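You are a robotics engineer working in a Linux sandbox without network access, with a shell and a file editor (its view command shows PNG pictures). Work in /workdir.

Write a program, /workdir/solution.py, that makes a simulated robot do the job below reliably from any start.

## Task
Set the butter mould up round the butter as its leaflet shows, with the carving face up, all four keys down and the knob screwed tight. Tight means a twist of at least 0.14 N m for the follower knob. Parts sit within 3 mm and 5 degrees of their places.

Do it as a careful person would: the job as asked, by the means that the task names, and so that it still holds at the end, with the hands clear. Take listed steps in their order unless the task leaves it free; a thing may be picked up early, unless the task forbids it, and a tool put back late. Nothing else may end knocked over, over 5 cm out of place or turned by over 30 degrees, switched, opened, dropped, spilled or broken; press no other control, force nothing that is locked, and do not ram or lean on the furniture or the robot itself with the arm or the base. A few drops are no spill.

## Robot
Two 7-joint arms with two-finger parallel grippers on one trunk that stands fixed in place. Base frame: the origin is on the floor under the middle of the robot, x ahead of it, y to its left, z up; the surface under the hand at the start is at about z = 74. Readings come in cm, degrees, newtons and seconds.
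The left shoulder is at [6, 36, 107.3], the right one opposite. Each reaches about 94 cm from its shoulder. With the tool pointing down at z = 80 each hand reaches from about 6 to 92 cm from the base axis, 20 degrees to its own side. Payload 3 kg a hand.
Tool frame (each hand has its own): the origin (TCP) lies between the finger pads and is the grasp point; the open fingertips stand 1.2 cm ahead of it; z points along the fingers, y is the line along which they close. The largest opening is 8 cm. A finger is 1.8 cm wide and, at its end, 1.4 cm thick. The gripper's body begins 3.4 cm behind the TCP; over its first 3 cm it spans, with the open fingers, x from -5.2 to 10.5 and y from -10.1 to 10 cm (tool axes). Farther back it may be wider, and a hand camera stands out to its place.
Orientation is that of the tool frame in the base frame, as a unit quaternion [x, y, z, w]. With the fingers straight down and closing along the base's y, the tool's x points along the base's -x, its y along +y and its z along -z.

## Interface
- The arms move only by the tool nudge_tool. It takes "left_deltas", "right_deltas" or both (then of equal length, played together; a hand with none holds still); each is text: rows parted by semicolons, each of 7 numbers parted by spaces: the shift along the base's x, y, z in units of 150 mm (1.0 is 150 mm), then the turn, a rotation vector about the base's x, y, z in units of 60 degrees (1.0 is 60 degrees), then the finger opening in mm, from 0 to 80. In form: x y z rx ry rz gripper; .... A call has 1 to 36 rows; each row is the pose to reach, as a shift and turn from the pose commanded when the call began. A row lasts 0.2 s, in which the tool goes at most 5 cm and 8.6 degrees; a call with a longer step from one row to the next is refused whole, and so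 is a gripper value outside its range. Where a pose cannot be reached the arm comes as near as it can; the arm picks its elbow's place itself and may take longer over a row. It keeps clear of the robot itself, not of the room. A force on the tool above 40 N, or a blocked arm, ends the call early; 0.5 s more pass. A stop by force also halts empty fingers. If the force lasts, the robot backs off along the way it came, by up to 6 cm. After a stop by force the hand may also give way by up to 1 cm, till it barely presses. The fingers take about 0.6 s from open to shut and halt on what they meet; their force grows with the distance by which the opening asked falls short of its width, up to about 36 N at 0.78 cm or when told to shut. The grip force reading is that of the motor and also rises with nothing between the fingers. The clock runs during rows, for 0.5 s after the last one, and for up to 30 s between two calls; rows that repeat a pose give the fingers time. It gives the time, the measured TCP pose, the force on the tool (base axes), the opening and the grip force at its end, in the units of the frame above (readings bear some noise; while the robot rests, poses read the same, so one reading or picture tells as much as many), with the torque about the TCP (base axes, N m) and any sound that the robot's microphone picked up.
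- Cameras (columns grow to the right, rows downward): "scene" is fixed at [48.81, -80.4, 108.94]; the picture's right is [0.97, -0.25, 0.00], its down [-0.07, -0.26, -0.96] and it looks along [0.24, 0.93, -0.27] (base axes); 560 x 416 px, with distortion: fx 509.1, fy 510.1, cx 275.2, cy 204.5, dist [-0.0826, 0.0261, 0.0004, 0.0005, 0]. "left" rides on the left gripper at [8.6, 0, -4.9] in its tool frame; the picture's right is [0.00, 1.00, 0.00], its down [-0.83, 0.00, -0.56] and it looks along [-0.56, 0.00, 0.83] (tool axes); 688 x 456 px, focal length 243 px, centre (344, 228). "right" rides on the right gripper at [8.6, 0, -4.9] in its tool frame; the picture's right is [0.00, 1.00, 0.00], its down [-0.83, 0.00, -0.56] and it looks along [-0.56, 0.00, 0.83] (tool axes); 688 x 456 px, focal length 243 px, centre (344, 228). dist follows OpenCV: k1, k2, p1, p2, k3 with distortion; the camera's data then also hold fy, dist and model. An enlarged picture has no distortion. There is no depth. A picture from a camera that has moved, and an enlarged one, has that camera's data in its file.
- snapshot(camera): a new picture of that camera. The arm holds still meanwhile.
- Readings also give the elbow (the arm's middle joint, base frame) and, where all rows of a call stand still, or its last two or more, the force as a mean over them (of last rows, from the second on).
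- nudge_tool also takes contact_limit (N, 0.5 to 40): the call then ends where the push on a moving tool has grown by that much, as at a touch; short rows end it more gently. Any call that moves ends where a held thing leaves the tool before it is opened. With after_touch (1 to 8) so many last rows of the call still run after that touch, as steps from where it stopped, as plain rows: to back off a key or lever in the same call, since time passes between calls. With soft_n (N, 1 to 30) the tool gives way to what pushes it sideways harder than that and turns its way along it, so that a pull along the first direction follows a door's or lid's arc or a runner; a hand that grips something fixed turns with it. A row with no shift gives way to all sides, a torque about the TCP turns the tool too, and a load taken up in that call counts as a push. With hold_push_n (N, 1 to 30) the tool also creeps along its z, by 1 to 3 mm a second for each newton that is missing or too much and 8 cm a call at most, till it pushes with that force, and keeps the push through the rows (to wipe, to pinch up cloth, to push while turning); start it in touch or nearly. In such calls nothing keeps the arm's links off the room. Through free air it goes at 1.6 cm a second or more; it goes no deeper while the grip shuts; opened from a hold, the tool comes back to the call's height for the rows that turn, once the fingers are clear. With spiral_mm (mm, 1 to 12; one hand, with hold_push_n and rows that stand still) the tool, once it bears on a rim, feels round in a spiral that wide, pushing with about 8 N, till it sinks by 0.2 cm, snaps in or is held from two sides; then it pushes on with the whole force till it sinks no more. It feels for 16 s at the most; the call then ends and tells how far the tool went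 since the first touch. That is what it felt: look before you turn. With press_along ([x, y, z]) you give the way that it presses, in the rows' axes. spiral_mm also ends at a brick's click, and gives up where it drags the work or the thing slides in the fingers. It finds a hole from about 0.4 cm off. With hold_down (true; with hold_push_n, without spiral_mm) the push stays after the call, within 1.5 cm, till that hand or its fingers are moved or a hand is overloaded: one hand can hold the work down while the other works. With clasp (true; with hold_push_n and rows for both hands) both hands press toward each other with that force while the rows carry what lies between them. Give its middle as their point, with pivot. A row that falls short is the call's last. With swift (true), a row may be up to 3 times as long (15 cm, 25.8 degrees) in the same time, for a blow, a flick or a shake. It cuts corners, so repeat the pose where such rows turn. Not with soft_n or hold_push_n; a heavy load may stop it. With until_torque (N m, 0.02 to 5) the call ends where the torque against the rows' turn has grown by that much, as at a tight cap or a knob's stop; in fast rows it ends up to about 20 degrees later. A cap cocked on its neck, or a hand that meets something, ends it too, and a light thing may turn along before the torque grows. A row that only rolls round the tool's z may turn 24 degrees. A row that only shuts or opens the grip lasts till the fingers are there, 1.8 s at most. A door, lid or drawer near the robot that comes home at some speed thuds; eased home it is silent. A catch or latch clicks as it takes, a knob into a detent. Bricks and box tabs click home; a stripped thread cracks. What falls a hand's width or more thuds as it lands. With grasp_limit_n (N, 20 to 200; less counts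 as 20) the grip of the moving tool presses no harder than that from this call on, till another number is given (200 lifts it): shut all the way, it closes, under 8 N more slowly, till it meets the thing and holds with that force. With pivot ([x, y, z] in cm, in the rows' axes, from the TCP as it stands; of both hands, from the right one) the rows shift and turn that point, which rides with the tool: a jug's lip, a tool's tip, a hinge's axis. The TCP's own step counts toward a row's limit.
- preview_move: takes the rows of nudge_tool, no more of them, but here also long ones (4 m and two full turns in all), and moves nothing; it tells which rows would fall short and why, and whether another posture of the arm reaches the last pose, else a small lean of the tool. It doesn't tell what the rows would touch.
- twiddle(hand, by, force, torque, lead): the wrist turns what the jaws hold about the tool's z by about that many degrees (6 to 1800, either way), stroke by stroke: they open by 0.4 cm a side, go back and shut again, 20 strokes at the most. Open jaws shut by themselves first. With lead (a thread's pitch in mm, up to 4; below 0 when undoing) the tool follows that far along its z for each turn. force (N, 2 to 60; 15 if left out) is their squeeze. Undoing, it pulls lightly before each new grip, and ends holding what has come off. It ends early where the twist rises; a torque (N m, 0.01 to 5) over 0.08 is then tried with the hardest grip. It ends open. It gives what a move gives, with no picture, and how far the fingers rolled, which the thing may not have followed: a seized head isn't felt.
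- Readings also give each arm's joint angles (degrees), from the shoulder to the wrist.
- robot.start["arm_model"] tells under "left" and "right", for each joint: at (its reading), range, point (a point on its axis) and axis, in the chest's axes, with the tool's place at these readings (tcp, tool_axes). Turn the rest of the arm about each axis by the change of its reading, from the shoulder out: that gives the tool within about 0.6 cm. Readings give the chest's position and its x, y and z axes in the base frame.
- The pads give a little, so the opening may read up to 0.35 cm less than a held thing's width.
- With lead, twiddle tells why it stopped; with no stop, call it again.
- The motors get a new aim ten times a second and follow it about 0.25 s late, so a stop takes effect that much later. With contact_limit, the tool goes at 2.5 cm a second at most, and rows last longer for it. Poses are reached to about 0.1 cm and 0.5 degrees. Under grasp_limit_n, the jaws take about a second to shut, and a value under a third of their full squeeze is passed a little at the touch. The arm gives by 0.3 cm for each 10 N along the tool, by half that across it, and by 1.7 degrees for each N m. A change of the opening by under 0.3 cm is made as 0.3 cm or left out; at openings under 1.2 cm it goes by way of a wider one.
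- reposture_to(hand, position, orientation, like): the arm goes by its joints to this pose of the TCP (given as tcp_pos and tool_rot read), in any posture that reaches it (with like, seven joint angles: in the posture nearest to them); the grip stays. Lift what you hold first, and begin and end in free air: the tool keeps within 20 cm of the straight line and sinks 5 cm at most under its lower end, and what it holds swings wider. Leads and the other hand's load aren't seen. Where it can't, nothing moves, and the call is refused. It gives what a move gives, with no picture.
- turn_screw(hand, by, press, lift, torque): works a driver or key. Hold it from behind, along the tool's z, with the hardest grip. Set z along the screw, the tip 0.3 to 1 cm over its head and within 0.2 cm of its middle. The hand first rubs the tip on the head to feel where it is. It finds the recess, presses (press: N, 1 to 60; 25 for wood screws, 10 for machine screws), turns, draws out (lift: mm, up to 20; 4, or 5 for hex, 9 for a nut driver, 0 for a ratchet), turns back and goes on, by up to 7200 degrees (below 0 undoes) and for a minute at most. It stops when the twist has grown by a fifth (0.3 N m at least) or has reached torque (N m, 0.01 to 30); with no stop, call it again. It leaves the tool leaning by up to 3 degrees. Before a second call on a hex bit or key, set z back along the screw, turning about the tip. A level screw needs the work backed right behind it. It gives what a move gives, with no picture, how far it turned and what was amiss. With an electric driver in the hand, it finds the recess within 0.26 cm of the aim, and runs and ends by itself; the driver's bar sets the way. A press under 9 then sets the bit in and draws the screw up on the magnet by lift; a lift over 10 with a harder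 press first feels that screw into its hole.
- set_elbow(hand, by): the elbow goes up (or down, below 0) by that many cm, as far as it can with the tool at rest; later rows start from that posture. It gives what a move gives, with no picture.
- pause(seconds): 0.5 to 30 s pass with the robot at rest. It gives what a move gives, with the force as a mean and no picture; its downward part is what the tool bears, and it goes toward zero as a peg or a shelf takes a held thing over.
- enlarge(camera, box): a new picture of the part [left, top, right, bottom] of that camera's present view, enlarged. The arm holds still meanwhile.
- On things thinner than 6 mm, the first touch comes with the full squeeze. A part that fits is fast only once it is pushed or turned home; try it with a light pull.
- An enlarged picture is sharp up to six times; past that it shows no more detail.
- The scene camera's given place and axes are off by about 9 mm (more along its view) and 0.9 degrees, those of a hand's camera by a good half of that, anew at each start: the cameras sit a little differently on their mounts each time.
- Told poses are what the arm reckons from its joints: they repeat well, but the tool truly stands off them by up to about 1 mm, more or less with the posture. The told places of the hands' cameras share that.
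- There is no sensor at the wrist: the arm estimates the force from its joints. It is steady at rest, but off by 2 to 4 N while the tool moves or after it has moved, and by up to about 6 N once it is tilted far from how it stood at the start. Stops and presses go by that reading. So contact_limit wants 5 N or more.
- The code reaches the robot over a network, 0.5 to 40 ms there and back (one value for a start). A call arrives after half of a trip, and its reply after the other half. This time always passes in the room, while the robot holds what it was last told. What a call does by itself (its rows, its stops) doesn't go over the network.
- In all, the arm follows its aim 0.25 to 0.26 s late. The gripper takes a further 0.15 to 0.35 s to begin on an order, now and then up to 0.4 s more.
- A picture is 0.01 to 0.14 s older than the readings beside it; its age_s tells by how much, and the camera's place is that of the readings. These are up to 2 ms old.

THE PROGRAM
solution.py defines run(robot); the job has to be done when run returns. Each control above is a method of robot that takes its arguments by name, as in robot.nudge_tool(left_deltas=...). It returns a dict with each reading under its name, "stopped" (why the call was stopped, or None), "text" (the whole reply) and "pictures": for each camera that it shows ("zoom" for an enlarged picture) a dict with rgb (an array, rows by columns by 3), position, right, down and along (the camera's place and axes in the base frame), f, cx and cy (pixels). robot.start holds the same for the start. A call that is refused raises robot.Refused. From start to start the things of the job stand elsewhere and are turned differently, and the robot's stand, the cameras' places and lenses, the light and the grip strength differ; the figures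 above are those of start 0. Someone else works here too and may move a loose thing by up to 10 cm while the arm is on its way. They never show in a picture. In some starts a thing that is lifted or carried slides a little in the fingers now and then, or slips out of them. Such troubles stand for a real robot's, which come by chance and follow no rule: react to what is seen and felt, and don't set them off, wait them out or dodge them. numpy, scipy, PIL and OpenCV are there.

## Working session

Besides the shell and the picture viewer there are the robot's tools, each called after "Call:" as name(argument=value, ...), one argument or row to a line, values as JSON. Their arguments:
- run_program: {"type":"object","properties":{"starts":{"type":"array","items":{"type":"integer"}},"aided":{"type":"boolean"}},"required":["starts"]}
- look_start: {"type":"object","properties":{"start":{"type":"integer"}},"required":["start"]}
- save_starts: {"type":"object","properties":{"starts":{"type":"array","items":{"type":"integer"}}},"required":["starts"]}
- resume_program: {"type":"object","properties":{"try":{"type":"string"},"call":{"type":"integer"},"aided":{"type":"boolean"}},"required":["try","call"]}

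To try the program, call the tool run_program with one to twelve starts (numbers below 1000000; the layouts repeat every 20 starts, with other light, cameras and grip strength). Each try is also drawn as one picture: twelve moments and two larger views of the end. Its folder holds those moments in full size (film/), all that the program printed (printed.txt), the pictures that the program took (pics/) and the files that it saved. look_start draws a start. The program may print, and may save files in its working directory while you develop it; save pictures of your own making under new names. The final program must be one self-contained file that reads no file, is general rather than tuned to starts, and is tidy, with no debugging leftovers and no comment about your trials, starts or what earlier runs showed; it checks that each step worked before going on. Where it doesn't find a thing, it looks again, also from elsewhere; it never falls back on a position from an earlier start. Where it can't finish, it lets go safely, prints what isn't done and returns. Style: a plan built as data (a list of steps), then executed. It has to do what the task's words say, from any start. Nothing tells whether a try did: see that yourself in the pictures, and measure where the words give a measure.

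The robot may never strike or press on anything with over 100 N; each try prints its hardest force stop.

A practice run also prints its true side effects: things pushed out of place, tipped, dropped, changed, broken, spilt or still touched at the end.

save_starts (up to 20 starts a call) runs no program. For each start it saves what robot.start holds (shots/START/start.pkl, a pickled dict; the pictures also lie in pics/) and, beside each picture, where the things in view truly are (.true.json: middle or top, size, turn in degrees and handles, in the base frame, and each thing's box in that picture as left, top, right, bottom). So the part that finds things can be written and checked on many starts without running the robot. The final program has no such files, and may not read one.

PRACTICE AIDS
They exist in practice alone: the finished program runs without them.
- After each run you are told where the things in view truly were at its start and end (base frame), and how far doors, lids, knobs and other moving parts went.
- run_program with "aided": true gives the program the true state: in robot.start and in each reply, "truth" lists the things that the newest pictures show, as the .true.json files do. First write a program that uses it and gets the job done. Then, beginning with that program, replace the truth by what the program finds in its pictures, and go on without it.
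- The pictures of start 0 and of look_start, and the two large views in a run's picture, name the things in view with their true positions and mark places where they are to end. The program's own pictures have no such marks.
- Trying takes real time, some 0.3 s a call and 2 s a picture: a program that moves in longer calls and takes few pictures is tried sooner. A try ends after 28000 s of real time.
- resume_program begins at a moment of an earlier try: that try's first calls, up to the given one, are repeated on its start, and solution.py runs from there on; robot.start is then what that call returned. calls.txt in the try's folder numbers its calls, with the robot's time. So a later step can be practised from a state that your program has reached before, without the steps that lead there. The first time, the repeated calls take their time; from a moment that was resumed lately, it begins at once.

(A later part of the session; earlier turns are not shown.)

```bash
cd /workdir; cat src/g_job.py src/h_run.py
```

```text
# ---------------------------------------------------------------- the job

# The stations through which each part goes home, as shifts from its place; y counts outward.
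STATIONS = {"end": [(0, 0, 4.0), (0, 0, 1.5), (0, 0, -0.12)],
            "plate": [(0, 0, 9.0), (0, 0, 7.2), (0, 0, 0.8), (0, 0, -0.08)],
            "butter": [(0, 0, 7.5), (0, 0, 1.0), (0, 0, 0)],
            "side": [(0, 4.8, 8.0), (0, 4.8, 1.0), (0, 4.2, 0.08), (0, -0.1, 0.08)],
            "key": [(0, 0, 6.0), (0, 0, 3.3), (0, 0, -0.15)],
            "follower": [(0, 0, 4.0), (0, 0, 1.8), (0, 0, -0.05)],
            "knob": [(0, 0, 3.3), (0, 0, 1.4), (0, 0, 0.2)]}
REACH = 78.5
KNOB_TORQUE_NM = 0.22


class Job(Bench):
    def __init__(self, robot):
        super().__init__(robot)
        self.robot, self.fitted, self.done = robot, {}, set()
        self.strength = 30.0

    @property
    def sole(self):
        return self.all("sole")[0]

    def target(self, kind, number):
        place = PLACES[kind][number]
        stations = [np.multiply(shift, (1, np.sign(place[1, 3]), 1)) for shift in STATIONS[kind]]
        base = {"knob": ("follower", 0), "key": ("end", number // 2)}.get(kind)
        if base:
            return Target(self.fitted[base], inv(PLACES[base[0]][base[1]]) @ place, stations)
        return Target(self.sole, place, stations)

    # ------------------------------------------------ the sole

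    def overreach(self, T):
        """How far the farthest place on a sole at T lies beyond easy reach of the hand that serves it."""
        left, right = self.hands
        spots = [(left, p) for p in apply(T, np.r_[corners(7.9, 4.9, 0), corners(0, 8.5, 0)])] + [(right, T[:3, 3])]
        return max(size((p - hand.shoulder)[:2]) for hand, p in spots) - REACH

    def free_slide(self, obstacles):
        """The shortest slide of the sole into reach that keeps it off the obstacles, or None."""
        sole, options = self.sole, []
        room = min(0.6, clearance(bodies([sole]), obstacles) - 0.1)
        for direction in circle(1, 0, 72):
            slides = [d * direction for d in np.arange(1.0, 32.0)]
            ends = [i for i, slide in enumerate(slides) if self.overreach(shifted(sole.T, slide)) < -0.7]
            if ends:
                gaps = [clearance([(sole.shape, shifted(sole.T, slide))], obstacles, 4.0) for slide in slides[ends[0]::-2]]
                if min(gaps) > room:
                    options.append((ends[0] - 2 * gaps[0], slides[ends[0]]))
        return min(options, key=lambda option: option[0])[1] if options else None

    def bring_sole_near(self):
        """Slides the sole over the table, with two fingertips in its recess, until all its places are in reach."""
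        sole = self.sole
        for _ in range(4):
            if self.overreach(sole.T) < 0.5:
                return
            slide = self.free_slide(bodies(self.besides(sole)))
            if slide is None:
                slide = self.free_slide(bodies([t for t in self.besides(sole) if t.kind in FITTINGS]))
            if slide is None:
                raise Trouble("the sole is out of reach and hemmed in")
            way = slide @ sole.T[:3, :3]
            by_wall = way / max(abs(way[0]) / 4.3, abs(way[1]) / 1.9)
            presses = [(hand, pose(by_wall + 3.75 * Z, rot(Z, yaw) @ DOWN @ rot(Y, pitch)))
                       for pitch in (0, -15, 15, -30, 30) for yaw in (90, -90)
                       for hand in sorted(self.hands, key=lambda h: size(sole.p - h.shoulder))]
            hand, press = next(((h, P) for h, P in presses if h.reaches(sole.T @ P) and h.reaches(shifted(sole.T @ P, slide))), (None, None))
            if hand is None:
                raise Trouble("the sole is out of reach")
            hand.opening = 5.0
            self.travel(hand, shifted(sole.T @ press, 10 * Z))
            if self.confirm(self.view(hand), sole):
                hand.feel(shifted(sole.T @ press, 1.5 * Z), shifted(sole.T @ press, -0.1 * Z))
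                pressed = shifted(hand.aim, -0.3 * Z)
                hand.follow(hand.route((pressed, shifted(pressed, slide + 0.6 * unit(slide))), 0.5))
                sole.move_to(shifted(sole.T, (hand.tool - sole.T @ press)[:3, 3] * [1, 1, 0] - 0.5 * unit(slide)))
                hand.go(shifted(hand.aim, 14 * Z))
                if settle([self.view(hand)], sole, self.things) > SURE:
                    continue
            self.relocate(sole)
        raise Trouble("the sole does not slide into reach")

    # ------------------------------------------------ picking up

    def choose_pick(self, part, target):
        obstacles = bodies(self.besides(part))
        if part.kind == "knob":
            level = square_to(np.cross(Z, part.T[:3, 2]) + 0.05 * part.T[:3, 0], part.T[:3, 2])
            part.T = pose(part.p, np.c_[level, np.cross(part.T[:3, 2], level), part.T[:3, 2]])
        fitting, others = list(grasps(part.kind, True)), list(grasps(part.kind, False))
        options = [picks(self.hands, part, obstacles, fitting, lambda hand, grasp: target.turned_for(hand, part, grasp, obstacles)),
                   picks(self.hands, part, obstacles, others, lambda hand, grasp: handover(hand, grasp, self.other(hand), part, target, obstacles)),
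                   picks(self.hands, part, obstacles, fitting + others, lambda hand, grasp: True)]
        if tilt_of(part.T) < 30 and part.kind in ("plate", "butter", "follower"):
            del options[1]
        return next(itertools.chain(*options), (None, None))

    def draw_nearer(self, part):
        """Hooks the fingertips behind a part that is hard to reach and slides it in; returns whether that could be tried."""
        for hand, opening, tools in hooks(self.hands, part, self.besides(part)):
            hand.opening = opening
            self.travel(hand, backed(tools[0], APPROACH + 2))
            if hand.reach_in(tools[0]):
                hand.feel(*tools[1:], pace=0.3)
                part.T = shifted(part.T, (hand.tool - tools[0])[:3, 3] * [1, 1, 0.5])
                hand.feel(shifted(hand.aim, 0.8 * unit((tools[0] - tools[-1])[:3, 3] * [1, 1, 0])))
            hand.feel(backed(hand.aim, APPROACH))
            return True
        return False

    def come_over(self, part, target):
        """Brings a hand to just short of the part, looking at it on the way; returns the hand and its grasp."""
        views = [] if self.carrier(part) else self.examine(part) or self.relocate(part)
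        for attempt in range(6):
            hand, grasp = self.choose_pick(part, target)
            if (not grasp or part.kind == "butter" and abs(grasp.roll) > 4) and not self.carrier(part) and self.draw_nearer(part):
                views = self.examine(part) or self.relocate(part)
                continue
            if not grasp:
                raise Trouble(f"the {part.kind} lies where no hand can take it")
            hand.opening = grasp.opening
            self.travel(hand, shifted(backed(grasp.tool(part.T), APPROACH), 7 * Z))
            if self.confirm(self.view(hand, part), part, views):
                if hand.feel(backed(grasp.tool(part.T), APPROACH)):
                    raise Trouble(f"something is in the way to the {part.kind}")
                if self.confirm(self.view(hand, part), part, views):
                    if hand.reaches(grasp.tool(part.T), -0.3) and opening_for(grasp, part.T, part, bodies(self.besides(part))):
                        return hand, grasp
                    continue
            if attempt > 1 and self.carrier(part):
                self.loosen(part)
                views = self.examine(part) or self.relocate(part)
            else:
                views = self.relocate(part)
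        raise Trouble(f"no grasp on the {part.kind} holds up")

    def close_on(self, hand, part, grasp):
        """Goes in, shuts the fingers and checks that the part is between them."""
        tool = grasp.tool(part.T)
        if not hand.reach_in(backed(tool, 2.5), tool):
            raise Trouble(f"the fingers met something at the {part.kind}")
        if part.kind == "butter":
            hand.grip_gently(grasp.width, self.strength)
        elif grasp.roll:
            hand.grip(0, grasp_limit_n=20)
        else:
            hand.grip(0, grasp_limit_n=200)
            self.strength = hand.grip_force
        if not grasp.width - (0.9 if part.kind == "butter" else 0.45) < hand.gap < max(grasp.width, grasp.span) + 0.25:
            raise Trouble(f"the fingers missed the {part.kind}")
        self.loosen(part)
        hand.held, hand.hold, hand.width = part, inv(hand.tool) @ part.T, grasp.width

    def pick(self, part, target):
        hand, grasp = self.come_over(part, target)
        self.close_on(hand, part, grasp)
        drawn_out = shifted(hand.aim, target.way_out(part))
        if hand.feel(drawn_out, shifted(drawn_out, 2.0 * Z), limit=18):
            raise Trouble(f"the {part.kind} does not come free")
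        if grasp.roll and part.kind != "butter":
            hand.grip(0, grasp_limit_n=200)
        hand.go(shifted(hand.aim, 6.0 * Z), pace=2.0)
        slanted = hand.gap > grasp.width + 0.05 or not grasp.roll
        self.measure_hold(hand, self.view(hand, part), [inv(grasp.T)] + [hand.hold] * slanted)
        return hand

    def measure_hold(self, hand, view, guesses=()):
        """Sees how the part lies in the fingers, which it may have slid in or left."""
        if hand.has_lost_hold:
            raise Trouble(f"the {hand.held.kind} has slipped out")
        part, others, tool, results = Thing(hand.held.kind, hand.held.T), self.besides(hand.held), hand.tool, []
        if part.kind == "butter" and hand.width > 5:
            part.shape = butter_shape(hand.gap)
        if part.shape.weights[view.edge_points(part, others)].sum() < 25:
            return
        guesses = list(guesses) or [hand.hold]
        slid = [pose((x, 0, z), rot(Y, pitch)) @ guesses[0]
                for pitch in (0, -15, 15, -30, 30) for x, z in ((0, 0.6), (-0.8, 0), (0.8, 0))]
        shifts, turns = (0.05 if part.kind == "side" else 0.4, 0.15, 0.4), (8.0 if part.kind == "butter" else 1.5, 6.0, 2.0)
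        for holds, tolerances in ((guesses, FINE), (slid, COARSE[1:])):
            for hold in holds:
                part.T = tool @ hold
                prior = Prior(part.T, shifts, turns, tool[:3, :3])
                results.append((share_found(fit([view], {part: prior}, others, tolerances)[part]), part.T))
            share, T = max(results, key=lambda result: result[0])
            if share > 0.6:
                break
        if share < 0.35:
            raise Trouble(f"the {part.kind} cannot be made out in the fingers")
        hand.held.T, hand.hold = T, inv(tool) @ T

    def pass_on(self, giver, target):
        """Hands the part over, so that the other hand holds it as it has to be fitted; returns that hand, or None."""
        part, taker = giver.held, self.other(giver)
        given = Grasp(inv(giver.hold), giver.width, 0)
        plan = handover(giver, given, taker, part, target, bodies(self.besides(part)))
        if not plan:
            return None
        taken, meeting = plan
        self.travel(giver, meeting @ given.T)
        taker.opening = taken.opening
        self.cross(taker, backed(taken.tool(part.T), 10))
        self.measure_hold(giver, self.view(giver, part))
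        if taker.feel(backed(taken.tool(part.T), APPROACH)) or not self.confirm(self.view(taker, part), part):
            raise Trouble(f"the {part.kind} is not where the {taker.name} hand expects it")
        giver.hold = inv(giver.tool) @ part.T
        self.close_on(taker, part, taken)
        giver.held = None
        giver.grip(giver.width + 1.0)
        giver.feel(backed(giver.aim, 4.0))
        giver.go(backed(giver.aim, 10.0))
        self.park(giver)
        self.measure_hold(taker, self.view(taker, part), [inv(taken.T)])
        return taker

    def put_down(self, hand):
        """Lays the held part on a free spot of the table."""
        spot = spot_for(hand, hand.held, hand.hold, bodies(self.besides(hand.held)))
        if spot is None:
            raise Trouble(f"there is no room to lay the {hand.held.kind} down")
        tool = spot @ inv(hand.hold)
        self.travel(hand, shifted(tool, 1.5 * Z))
        hand.feel(shifted(tool, -0.3 * Z), limit=5, pace=0.15)
        self.let_go(hand)

    # ------------------------------------------------ fitting

    def measure(self, hand):
        """Sees the held part and the mould in one picture, where enough of them shows."""
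        view = self.view(hand, hand.held) if hand.held.shape.radius < 4 else self.view(hand)
        self.measure_hold(hand, view)
        in_sight = sum(t.shape.weights[view.edge_points(t, self.things)].sum() for t in [self.sole] + self.sole.riders) > 100
        if in_sight and not self.confirm(view, self.sole):
            raise Trouble("the mould is not where it was")

    def advance(self, hand, target, here, there):
        """Takes the held part to the next station; where it lands on a rim it is drawn back and tried a little aside."""
        inward = unit(there - here)
        across = np.cross(X, inward)
        gently = dict(limit=6 if hand.held.kind in ("butter", "knob") else 9, pace=0.25 if there is target.stations[-1] else 0.5)
        for aside in (0 * X, 0 * X, 0.12 * across, -0.12 * across, 0.12 * X, -0.12 * X):
            hand.feel(*[target.pose(shift + aside) @ inv(hand.hold) for shift in (here, there)], **gently)
            self.measure(hand)
            reached = apply(inv(target.base.T), hand.held.p) - target.place[:3, 3]
            if min(there @ inward, 0) - reached @ inward < (0.16 if there is target.stations[-1] else 0.4):
                return
            hand.feel(target.pose(here) @ inv(hand.hold), limit=15)
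            self.measure(hand)
        raise Trouble(f"the {hand.held.kind} does not go home")

    def go_through(self, hand, target, stations):
        """Takes the held part from station to station, correcting at each; in trouble it is drawn back to the last one."""
        for here, there in zip(stations, stations[1:]):
            try:
                self.advance(hand, target, here, there)
            except Trouble:
                if not hand.has_lost_hold:
                    hand.feel(target.pose(target.stations[-2] if there is target.stations[-1] else here) @ inv(hand.hold), limit=15)
                raise

    def bring_in(self, part, target, stations):
        """Fetches the part and takes it through the stations; returns the hand and the target as it suits the hand."""
        hand, turned = self.take(part, target)
        self.travel(hand, turned.pose(stations[0]) @ inv(hand.hold))
        self.measure(hand)
        self.go_through(hand, turned, stations)
        return hand, turned

    def screw_down(self, hand, target):
        """Sets the knob on the follower's stud and turns it until the twist has risen to that of a tight knob."""
        hand.feel(*[target.pose(shift) @ inv(hand.hold) for shift in target.stations[-2:]], limit=5, pace=0.12)
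        hand.held, lean = None, lean_and_yaw(hand.aim)[0]
        on_head = apply(target.pose(), (0, 0, 3.45))
        for _ in range(12):
            reply = self.robot.twiddle(hand=hand.name, by=450, force=20, torque=KNOB_TORQUE_NM, lead=1.3)
            stopped = hand.take_in(reply)["stopped"]
            hand.aim, hand.opening = hand.tool, hand.gap
            if stopped and "torque asked for" in stopped:
                return
            hand.feel(tool_at(on_head, lean_and_yaw(hand.aim)[1], lean))
        raise Trouble("the knob does not come tight")

    def let_go(self, hand):
        hand.held = None
        hand.grip(max(hand.opening, hand.width + 0.9))
        hand.feel(backed(hand.aim, 2.5))
        hand.go(shifted(hand.aim, 4.0 * Z))

    def misfit(self, views, part, target, start=None):
        """How far a part is seen to lie from its place; a turn, or edges that are missing, count as a distance."""
        goal = target.pose()
        part.T = goal if start is None else start
        support = fit(views, {part: Prior(part.T, (0.3, 0.3, 0.005 if part.kind == "butter" else 0.3), 2.0)}, self.things)[part]
        middle = size(part.centre - apply(goal, part.shape.centre))
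        return max(middle, 0.06 * size(step_between(goal, part.T)[3:]), 0.6 - 0.7 * share_found(support))

    def take(self, part, target):
        """Gets the part into a hand that can fit it; returns that hand and the target as it suits the hand."""
        for hand in self.hands:
            if hand.held and hand.held is not part:
                self.put_down(hand)
        hand = next((hand for hand in self.hands if hand.held), None)
        for _ in range(5):
            hand = hand or self.pick(part, target)
            turned = target.turned_for(hand, part, Grasp(inv(hand.hold), hand.width, 0), bodies(self.besides(part)), -0.2)
            if turned and hand.hold[2, 2] < (-0.99 if part.kind == "knob" else -0.7):
                return hand, turned
            hand = self.pass_on(hand, target) or self.put_down(hand)
        raise Trouble(f"the {part.kind} cannot be brought to its place")

    def fit_part(self, kind, number):
        part, target = self.next_part(kind), self.target(kind, number)
        for allowed in (0.17, 0.22, 0.27) if kind == "butter" else (0.27,):
            hand, turned = self.bring_in(part, target, target.stations[:-1] if kind == "knob" else target.stations)
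            if kind == "knob":
                self.screw_down(hand, turned)
            self.let_go(hand)
            view = self.view(hand, part)
            self.confirm(view, self.sole)
            if self.misfit([view], part, target) < allowed or self.misfit(self.look_over(), part, target) < allowed:
                return self.count_as_fitted(part, number)
        raise Trouble(f"the {kind} is not in its place")

    def hang_on_tenons(self, kind, number):
        """Stands a side on the sole with the tenons half through its slots."""
        side, target = self.next_part(kind), self.target(kind, number)
        hand, _ = self.bring_in(side, target, target.stations[:-1] + [target.midway])
        self.let_go(hand)
        side.T = turned_like(side.T, target.pose())
        self.sole.carry(side, shifted(target.place, target.midway * Y))

    def slide_home(self, kind, number):
        """Slides a side home by its top edge, so that the inner finger passes over the butter."""
        side, target = self.next_part(kind), self.target(kind, number)
        self.done.discard(("hang_on_tenons", kind, number))
        for allowed in (0.0, 0.15, 0.2, 0.27):
            if self.misfit(self.look_over(), side, target, side.T) < allowed:
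                self.done.add(("hang_on_tenons", kind, number))
                return self.count_as_fitted(side, number)
            self.sole.carry(side, inv(self.sole.T) @ side.T)
            options = [(hand, grasp) for grasp in top_edge_grasps() for hand in self.hands
                       if all(hand.reaches(grasp.tool(T)) for T in (side.T, shifted(side.T, 8 * Z), target.pose()))]
            if not options:
                raise Trouble("the side is out of reach")
            hand, grasp = options[0]
            hand.opening = grasp.width + 1.2
            self.travel(hand, backed(grasp.tool(side.T), 4.0))
            if not self.confirm(self.view(hand), side):
                raise Trouble("the side does not stand on its tenons")
            self.close_on(hand, side, grasp)
            self.go_through(hand, target, [target.midway, target.stations[-1]])
            self.let_go(hand)
            self.sole.carry(side, target.place)
        raise Trouble("the side is not in its place")

    def count_as_fitted(self, part, number):
        self.sole.carry(part, PLACES[part.kind][number])
        self.fitted[part.kind, number] = part

    def next_part(self, kind):
        """A part of that kind that is not fitted yet, one that has left the rack first."""
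        spare = [t for t in self.all(kind) if t not in self.fitted.values()]
        return min(spare, key=lambda t: self.carrier(t) not in (None, self.sole))

    # ------------------------------------------------ checking and recovering

    def look_over(self):
        return self.examine(self.sole) or self.relocate(self.sole)

    def inspect(self):
        """Looks the mould over; a part that is plainly off its place has to be fitted again."""
        views = self.look_over()
        for (kind, number), part in list(self.fitted.items()):
            before = part.T
            in_sight = sum(part.shape.weights[view.edge_points(part, self.things)].sum() for view in views) > 50
            if in_sight and self.misfit(views, part, Target(self.sole, PLACES[kind][number], [])) > 0.4:
                del self.fitted[kind, number]
                self.done = {step for step in self.done if step[1:] != (kind, number)}
                self.loosen(part)
            else:
                part.T = before

    def withdraw(self, hand):
        """Brings a hand out of whatever it was at and up to its parking place."""
        if hand.held and hand.has_lost_hold:
            lost, hand.held = hand.held, None
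            lost.T = resting(lost.shape, lost.T[:3, :3], np.r_[lost.centre[:2], TABLE])
        hand.aim = hand.tool
        if not hand.held and not hand.is_parked:
            hand.grip(max(hand.opening, min(hand.gap + 1.1, 8.0)) if hand.opening < hand.gap else hand.opening)
            hand.feel(backed(hand.aim, 3.0), limit=15)
        try:
            self.park(hand)
        except Trouble:
            hand.feel(shifted(hand.aim, 6.0 * Z), limit=15)
            hand.unwind()

    def recover(self):
        for hand in sorted(self.hands, key=lambda hand: hand.held is not None):
            self.withdraw(hand)
        if ("survey",) in self.done:
            self.inspect()
            if self.overreach(self.sole.T) > 0.5 and ("plate", 0) not in self.fitted:
                self.done.discard(("bring_sole_near",))

    def stand_clear(self):
        """Lays down whatever is still held, and parks both hands."""
        for hand in self.hands:
            with contextlib.suppress(Trouble, self.robot.Refused):
                self.withdraw(hand)
        for hand in self.hands:
            with contextlib.suppress(Trouble, self.robot.Refused):
                if hand.held:
                    self.put_down(hand)
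                    self.park(hand)


PLAN = [("survey",), ("bring_sole_near",),
        ("fit_part", "end", 0), ("fit_part", "end", 1),
        ("fit_part", "plate", 0),
        ("fit_part", "butter", 0),
        ("hang_on_tenons", "side", 0), ("slide_home", "side", 0),
        ("hang_on_tenons", "side", 1), ("slide_home", "side", 1),
        ("fit_part", "key", 0), ("fit_part", "key", 1), ("fit_part", "key", 2), ("fit_part", "key", 3),
        ("fit_part", "follower", 0),
        ("fit_part", "knob", 0),
        ("inspect",)]
ATTEMPTS = 5


def words_for(step):
    return " ".join(str(word) for word in step).replace("_", " ")


def run(robot):
    """Always does the first step of the plan that is not done, so that a step that came undone is taken up again."""
    job, attempts, troubled = Job(robot), collections.Counter(), False
    while (left := [step for step in PLAN if step not in job.done]) and attempts[left[0]] < ATTEMPTS:
        step = left[0]
        try:
            if troubled:
                job.recover()
                troubled = False
            else:
                attempts[step] += 1
                getattr(job, step[0])(*step[1:])
                job.done.add(step)
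        except (Trouble, robot.Refused) as trouble:
            print(f"{words_for(step)}: {trouble}")
            attempts[step] += troubled
            troubled = True
    job.stand_clear()
    print("Not done: " + "; ".join(map(words_for, left)) if left else "The mould is set up.")
```

```bash
cd /workdir; cat src/d_arm.py src/f_bench.py
```

```text
# ---------------------------------------------------------------- the arms

DOWN = np.diag([-1.0, 1.0, -1.0])
LENS = pose((8.6, 0, -4.9), rot(Y, -34.22) @ rot(Z, 90))
UPPER_ARM, FOREARM, FOREARM_DROOP, WRIST_BACK, WRIST_ASIDE = 32.66, 39.28, 12.1, 20.7, 8.8
LEAST_JAW_STEP, SOFT_GRIP_N = 0.31, 2.95
ROW_UNITS = np.repeat([15.0, 60.0], 3)


class Trouble(Exception):
    """Something did not go as planned."""


def square_to(v, axis):
    return unit(v - (v @ axis) * axis)


def lean_and_yaw(T):
    """The tool's orientation as a yaw of the downward tool and then a lean (a rotation vector)."""
    lean = unit(np.cross(-Z, T[:3, 2])) * np.degrees(np.arccos(np.clip(-T[2, 2], -1, 1)))
    return lean, yaw_of(rot(lean, -1.0) @ T[:3, :3] @ DOWN)


def tool_at(p, yaw=0.0, lean=(0, 0, 0)):
    return pose(p, rot(lean, 1.0) @ rot(Z, yaw) @ DOWN)


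def backed(T, by):
    return shifted(T, -by * T[:3, 2])


class Hand:
    def __init__(self, robot, name, readings):
        self.robot, self.name, self.readings = robot, name, readings
        self.side = 1 if name == "left" else -1
        chest = pose(readings["chest position"], np.transpose(readings["chest axes"]))
        self.shoulder = apply(chest, readings["arm_model"][name]["point"][0])
        self.parking = tool_at((52, 44 * self.side, TABLE + 32))
        self.reading_error = np.zeros(6)
        self.aim, self.opening = self.tool, min(self.gap, 8.0)
        self.mount = Mount()
        self.held, self.hold, self.width = None, None, 0.0

    @property
    def tool(self):
        R = Rotation.from_quat(self.readings[self.name + "_tool_rot"]).as_matrix()
        return moved(pose(self.readings[self.name + "_tcp_pos"], R), self.reading_error)

    @property
    def gap(self):
        return self.readings[self.name + "_finger_gap"]

    @property
    def force(self):
        return np.array(self.readings[self.name + "_ft_force"])

    @property
    def grip_force(self):
        return self.readings[self.name + "_grip_force"]

    @property
    def has_lost_hold(self):
        return self.gap < max(self.width - 0.9, self.width / 2) or self.grip_force < 1.0

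    @property
    def is_parked(self):
        return size(step_between(self.aim, self.parking)) < 2

    def bodies(self, T):
        return gripper(T, self.opening) + ([(self.held.shape, T @ self.hold)] if self.held else [])

    def posture(self, T):
        """With the elbow up: the wrist's distance from the shoulder, and the angles of the last three joints."""
        z = T[:3, 2]
        flange = T[:3, 3] - WRIST_BACK * z - self.shoulder
        back = square_to(-flange, z)
        for _ in range(3):
            wrist = flange + WRIST_ASIDE * back
            stretch = size(wrist)
            dip = np.arccos(min(1.0, (FOREARM ** 2 + stretch ** 2 - UPPER_ARM ** 2) / (2 * FOREARM * stretch)))
            dip += np.radians(FOREARM_DROOP)
            forearm = np.cos(dip) * wrist / stretch - np.sin(dip) * square_to(Z, wrist / stretch)
            back = square_to(-forearm, z)
        twist = self.side * np.degrees(np.arctan2(back @ T[:3, 1], back @ T[:3, 0]))
        roll, bend = np.degrees(np.arccos(np.clip([square_to(z, forearm) @ square_to(-Z, forearm), forearm @ z], -1, 1)))
        return stretch, roll, bend, (twist + 225) % 360 - 225

    def reaches(self, T, spare=0.0):
        stretch, roll, bend, twist = self.posture(T)
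        return 30 < stretch < 71.2 - spare and roll < min(70 + bend / 2, 3 * bend) and 15 < bend < 150 and -188 < twist < 98

    def take_in(self, reply):
        self.readings.update(reply)
        if self.held:
            self.held.move_to(self.tool @ self.hold)
        return reply

    def follow(self, poses, **options):
        """Goes through the poses, one a row; returns why it was stopped, or None."""
        while poses:
            count = 1
            while count < min(len(poses), 36) and size(step_between(self.aim, poses[count])[3:]) < 170:
                count += 1
            rows = [np.r_[step_between(self.aim, T) / ROW_UNITS, 10 * self.opening] for T in poses[:count]]
            text = "; ".join(" ".join(f"{v:.5f}" for v in row) for row in rows)
            stopped = self.take_in(self.robot.nudge_tool(**{self.name + "_deltas": text}, **options))["stopped"]
            self.aim = self.tool if stopped else poses[count - 1]
            if stopped:
                return stopped
            poses = poses[count:]
        return None

    def route(self, stations, pace):
        return [T for A, B in zip((self.aim,) + stations, stations) for T in self.way(A, B, pace)]

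    def way(self, A, B, pace=4.0):
        """Poses from A to B along a straight line, turning the way that the last joint allows."""
        (lean_a, yaw_a), (lean_b, yaw_b) = lean_and_yaw(A), lean_and_yaw(B)
        twist = self.side * (self.posture(B)[3] - self.posture(A)[3])
        turn = yaw_b - yaw_a + 360 * round((twist - yaw_b + yaw_a) / 360)
        count = int(max(size(B[:3, 3] - A[:3, 3]) / pace, (abs(turn) + size(lean_b - lean_a)) / min(8.0, 5 * pace))) + 1
        return [tool_at(A[:3, 3] + u * (B[:3, 3] - A[:3, 3]), yaw_a + u * turn, lean_a + u * (lean_b - lean_a))
                for u in np.arange(1, count + 1) / count]

    def feel(self, *stations, limit=8.0, pace=0.5):
        """Goes slowly by way of the stations and stops at a touch; returns whether it was stopped."""
        return self.follow(self.route(stations, pace), contact_limit=limit) is not None

    def reach_in(self, *stations):
        """Feels its way to the last station, trying once more after a touch; returns whether it got there."""
        if self.feel(*stations):
            self.feel(stations[-1])
        return size((self.tool - stations[-1])[:3, 3]) < 0.3

    def go(self, *stations, pace=4.0):
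        """Goes through free air by way of the stations."""
        for _ in range(3):
            stopped = self.follow(self.route(stations, pace))
            if stopped:
                raise Trouble(f"the {self.name} hand {stopped}")
            miss = step_between(self.tool, stations[-1])
            if size(miss[:3]) < 0.2 and size(miss[3:]) < 1.0:
                return
            self.aim, stations = self.tool, stations[-1:]
        raise Trouble(f"the {self.name} hand did not get where it was sent")

    def unwind(self):
        """Goes to the parking place by the joints, in a posture like that of the start."""
        self.take_in(self.robot.reposture_to(hand=self.name, position=self.parking[:3, 3].tolist(),
                                             orientation=Rotation.from_matrix(self.parking[:3, :3]).as_quat().tolist(),
                                             like=self.robot.start[self.name + "_joint angles"]))
        self.aim = self.tool

    def grip(self, opening, **options):
        self.opening = float(np.clip(opening, 0, 8))
        self.follow([self.aim], **options)

    def open_if_empty(self):
        if not self.held:
            self.opening = 8.0

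    def grip_gently(self, width, strength):
        """Shuts on something soft again and again, each time a hair further, until it holds.

        Jaws that are stopped well short of the opening asked answer with a crushing force. So the last stretch is the
        least step that they make, and the squeeze long stays within what jaws of that strength reach without a stop.
        """
        at, safe = self.aim, np.interp(strength, (26, 41), (0.12, 0.2))
        squeezes = np.r_[0.0, np.arange(0.04, safe, 0.025), [safe] * (14 if strength > 27 else 3), safe + 0.008 * 1.35 ** np.arange(16)]
        for squeeze in squeezes:
            self.grip(width + 0.9, grasp_limit_n=20)
            for more, T in ((LEAST_JAW_STEP, backed(at, 0.2)), (0.0, at)):
                self.opening = width - squeeze + more
                self.follow([T])
                time.sleep(0.8)
            force = np.mean([self.take_in(self.robot.pause(seconds=0.5))[self.name + "_grip_force"] for _ in range(3)])
            if force > SOFT_GRIP_N and -0.2 < self.gap - self.opening < 0.06 and abs(self.grip_force - force) < 2:
                return
        raise Trouble("the fingers get no hold")

    def window(self, points):
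        """The part of the camera's picture that holds the points; None where that is nearly all of it."""
        wide = self.robot.start["pictures"][self.name]
        q = apply(inv(self.tool @ LENS), points)
        pixels = q[:, :2] / np.maximum(q[:, 2:], 0.1) * wide["f"] + [wide["cx"], wide["cy"]]
        frame = np.array(np.shape(wide["rgb"])[1::-1])
        low, high = np.clip(pixels.min(0) - 20, 0, frame), np.clip(pixels.max(0) + 20, 0, frame)
        share = max(0.25, ((high - low) / frame).max())
        corner = np.clip((low + high - share * frame) / 2, 0, (1 - share) * frame)
        return [int(v) for v in np.r_[corner, corner + share * frame]] if share < 0.8 else None

    def view(self, other, points=None):
        """A picture of this hand's camera, enlarged round the points if any are given.

        From then on the tool's pose is reckoned as the camera's is, so that it agrees with what is seen.
        """
        window = points is not None and self.window(points)
        if window:
            picture = self.robot.enlarge(camera=self.name, box=window)["pictures"]["zoom"]
        else:
            picture = self.robot.snapshot(camera=self.name)["pictures"][self.name]
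        view = View(picture, self.mount, fingers(self.tool, self.gap) + gripper(other.tool, other.gap))
        self.aim = view.told @ inv(LENS)
        self.reading_error += step_between(self.tool, self.aim)
        self.take_in({})
        return view


def viewpoint(target, distance, heading, slant=22.0):
    """The tool pose whose camera sees the target clear of the fingers, its line of sight slanting toward the heading."""
    R = rot(Z, heading) @ rot(Y, -slant) @ rot(Z, 90) @ rot(X, 180)
    return pose(target - distance * R[:, 2], R @ rot(X, -12)) @ inv(LENS)


# ---------------------------------------------------------------- keeping track of things

SURE = 0.68
WORK_AREA = np.array([66.0, 0.0, TABLE])


class Bench:
    """The two hands, and all that is known of the things on the table."""

    def __init__(self, robot):
        readings = dict(robot.start)
        self.hands = [Hand(robot, name, readings) for name in ("left", "right")]
        self.things = []

    def other(self, hand):
        return self.hands[hand is self.hands[0]]

    def all(self, kind):
        return [t for t in self.things if t.kind == kind]

    def besides(self, thing):
        return [t for t in self.things if t is not thing and t not in thing.riders]

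    def carrier(self, part):
        return next((t for t in self.things if part in t.riders), None)

    def loosen(self, part):
        if self.carrier(part):
            self.carrier(part).riders.remove(part)

    # ------------------------------------------------ getting about

    def travel(self, hand, T):
        """Goes to T by way of a level above everything on the table, with the other hand out of the way."""
        self.park(self.other(hand))
        self.cross(hand, T)

    def cross(self, hand, T):
        tops = [apply(t.T, t.shape.corners)[:, 2].max() for t in self.things if t.kind != "leaflet" and t is not hand.held]
        hang = max(P[2, 3] - lowest(hand.bodies(P)) for P in [hand.aim] + hand.way(hand.aim, T))
        level = max(tops + [TABLE + 10]) + 2.0 + hang
        start, end = [shifted(P, max(0.0, level - P[2, 3]) * Z) for P in (hand.aim, T)]
        hand.go(start, end, pace=3.0 if hand.held else 4.0)
        if end[2, 3] > T[2, 3] and hand.feel(T):
            raise Trouble(f"the {hand.name} hand met something on its way down")

    def park(self, hand):
        if not hand.is_parked:
            self.cross(hand, hand.parking)

    def view(self, hand, *things):
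        points = np.vstack([t.centre + corners(*[t.shape.radius * 0.7 + 1.5] * 3) for t in things]) if things else None
        return hand.view(self.other(hand), points)

    def look_at(self, point, distance, turn=0, slant=22, hand=None):
        """Brings a camera to where it sees the point, turned that far from the line from its shoulder."""
        hand = hand or min(self.hands, key=lambda h: (h.held is not None, size(point - h.shoulder)))
        out = (point - hand.shoulder) * [1, 1, 0]
        heading = np.degrees(np.arctan2(out[1], out[0])) - turn * hand.side
        changes = itertools.product(range(-16, 60, 2), (0, 6, 12, 18), (0, 30, -30, 60))
        tools = (viewpoint(point - short * unit(out), distance, heading - more * hand.side, slant - steeper)
                 for short, steeper, more in sorted(changes, key=lambda change: np.abs(change) @ [1, 0.5, 0.2]))
        tool = next((T for T in tools if hand.reaches(T, 2.0)), None)
        if tool is None:
            raise Trouble("no camera can be brought there")
        hand.open_if_empty()
        self.travel(hand, tool)
        return hand

    # ------------------------------------------------ finding

    def overviews(self, turn=0):
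        views = []
        for hand in self.hands:
            hand.open_if_empty()
            self.cross(hand, viewpoint(WORK_AREA + 27 * hand.side * Y, 46, -turn * hand.side, 10 if turn == 0 else 22))
        for hand in self.hands:
            views.append(self.view(hand))
        return views

    def best_in(self, views, model, others, middle=None, reach=(32, 36)):
        """The thing like the model that agrees best with all the views, and how sure it is."""
        found = []
        for view in views[:4]:
            around = middle if middle is not None else np.r_[WORK_AREA[0] + 28 * (model.kind == "leaflet"), 0.6 * view.eye[1]]
            results = search(view, model, around, reach, others)[:2]
            if model.kind == "rack" and not model.riders:
                results = [(settle([view], rack, others), rack) for _, bare in results for rack in filled_racks(bare)]
            found += results
        found.sort(key=lambda result: -result[0])
        if len(views) > 1 and views[0].mount.known:
            found = [(settle(views, thing, others), thing) for _, thing in found[:5]]
        return max(found, key=lambda result: result[0], default=(0.0, None))

    def find(self, kinds, views=()):
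        """Adds a thing of each kind to what is known, looking from other sides while one is missing; returns the last views."""
        for turn in (0, 40, -40, 0):
            views = views or self.overviews(turn)
            for kind in kinds:
                if not self.all(kind):
                    sureness, thing = self.best_in(views, Thing(kind, np.eye(4)), self.things)
                    if sureness > (0.55 if kind in FITTINGS else SURE):
                        self.things += [thing] + thing.riders
                    elif kind == "rack":
                        break
            missing = [kind for kind in kinds if not self.all(kind) and kind not in ("board", "leaflet")]
            if not missing:
                return views
            views = ()
        raise Trouble("not found: " + ", ".join(missing))

    def survey(self):
        """Works out how the hands' cameras truly sit, and finds everything."""
        self.things = []
        overviews = self.find(["rack", "sole", "board"])
        views = [self.calibrate(hand, overview) for hand, overview in zip(self.hands, overviews)]
        views = [view for pair in zip(*views) for view in pair]
        self.things = [t for t in self.things if t.kind != "board" or settle(views, t, self.things) > 0.6]
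        self.find(["board", "plate", "butter", "follower", "knob", "leaflet"], views)

    def calibrate(self, hand, overview):
        sole, views = self.all("sole")[0], [overview]
        for _ in range(3):
            for turn, slant in ((0, 25), (80, 30), (170, 12)):
                views.append(self.view(self.look_at(sole.centre, 27, turn, slant, hand)))
            priors = {t: on_table(t, 1.0) for t in self.things if t.kind in FITTINGS[:3]}
            fit(views, priors, self.things, (1.2, 0.8) + COARSE, calibrate=True)
            if all(share_found(*fit([v], {t: Prior(t.T, 1e-3, 1e-3) for t in priors}, self.things, (0.1,)).values()) > 0.55
                   for v in views[-3:]):
                hand.mount.known = True
                return views
            hand.mount.error, hand.mount.known, views = np.zeros(6), False, []
            for thing in priors:
                self.relocate(thing)
        raise Trouble(f"the {hand.name} camera's pictures do not agree")

    def confirm(self, view, thing, earlier=()):
        """Refits a thing near where it was, along with earlier views of it; returns whether it is still there."""
        carrier = self.carrier(thing) or thing
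        before = {t: t.T for t in [carrier] + carrier.riders}
        prior = on_table(carrier, 0.5) if carrier.kind in FITTINGS else Prior(carrier.T, 0.5, 4.0)
        support = fit([view], {carrier: prior}, self.things, (0.5, 0.3) + FINE[1:])
        there = share_found(*support.values()) > 0.55 and (thing is carrier or support[thing][0] > 0.45 * support[thing][1])
        if not there or earlier:
            there = there and (not earlier or size(step_between(before[carrier], carrier.T) / np.repeat([0.5, 5.0], 3)) < 1)
            for t, T in before.items():
                t.T = T
        if there and earlier:
            fit([view] + list(earlier), {carrier: prior}, self.things)
        return there

    def examine(self, thing, turns=(0, 90)):
        """Looks closely at a thing from two sides; returns those views if it is there."""
        views = [self.view(self.look_at(thing.centre, 16 + thing.shape.radius, turn, 28), thing) for turn in turns]
        before = thing.T
        if refine(views, thing, self.things) > SURE:
            return views
        thing.move_to(before)
        return None

    def relocate(self, thing):
        """Looks for a thing that is not where it was: first near there, then all over the table."""
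        carrier = self.carrier(thing)
        if carrier:
            self.relocate(carrier)
            if self.confirm(self.view(self.look_at(thing.centre, 24), thing), thing):
                return []
            self.loosen(thing)
        others, last = self.besides(thing), thing.centre
        for near, turn in ((True, 0), (True, 90), (False, 0), (True, 170), (False, 40)):
            if near:
                views = [self.view(self.look_at(last * [1, 1, 0] + TABLE * Z, 22 + thing.shape.radius, turn, 12))]
                sureness, found = self.best_in(views, thing, others, last, (16, 16))
            else:
                sureness, found = self.best_in(self.overviews(turn), thing, others)
            if sureness > 0.55:
                thing.move_to(turned_like(found.T, thing.T))
                views = self.examine(thing, (turn, turn + 90 if turn < 90 else turn - 90))
                if views:
                    return views
        raise Trouble(f"the {thing.kind} cannot be found")


def filled_racks(bare):
    """The rack with its parts in their slots, both ways round."""
    for S in HALF_TURN:
        rack = Thing("rack", bare.T @ S)
        for kind, slots in RACK_SLOTS.items():
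            for slot in slots:
                rack.carry(Thing(kind, rack.T @ slot), slot)
        yield rack
```

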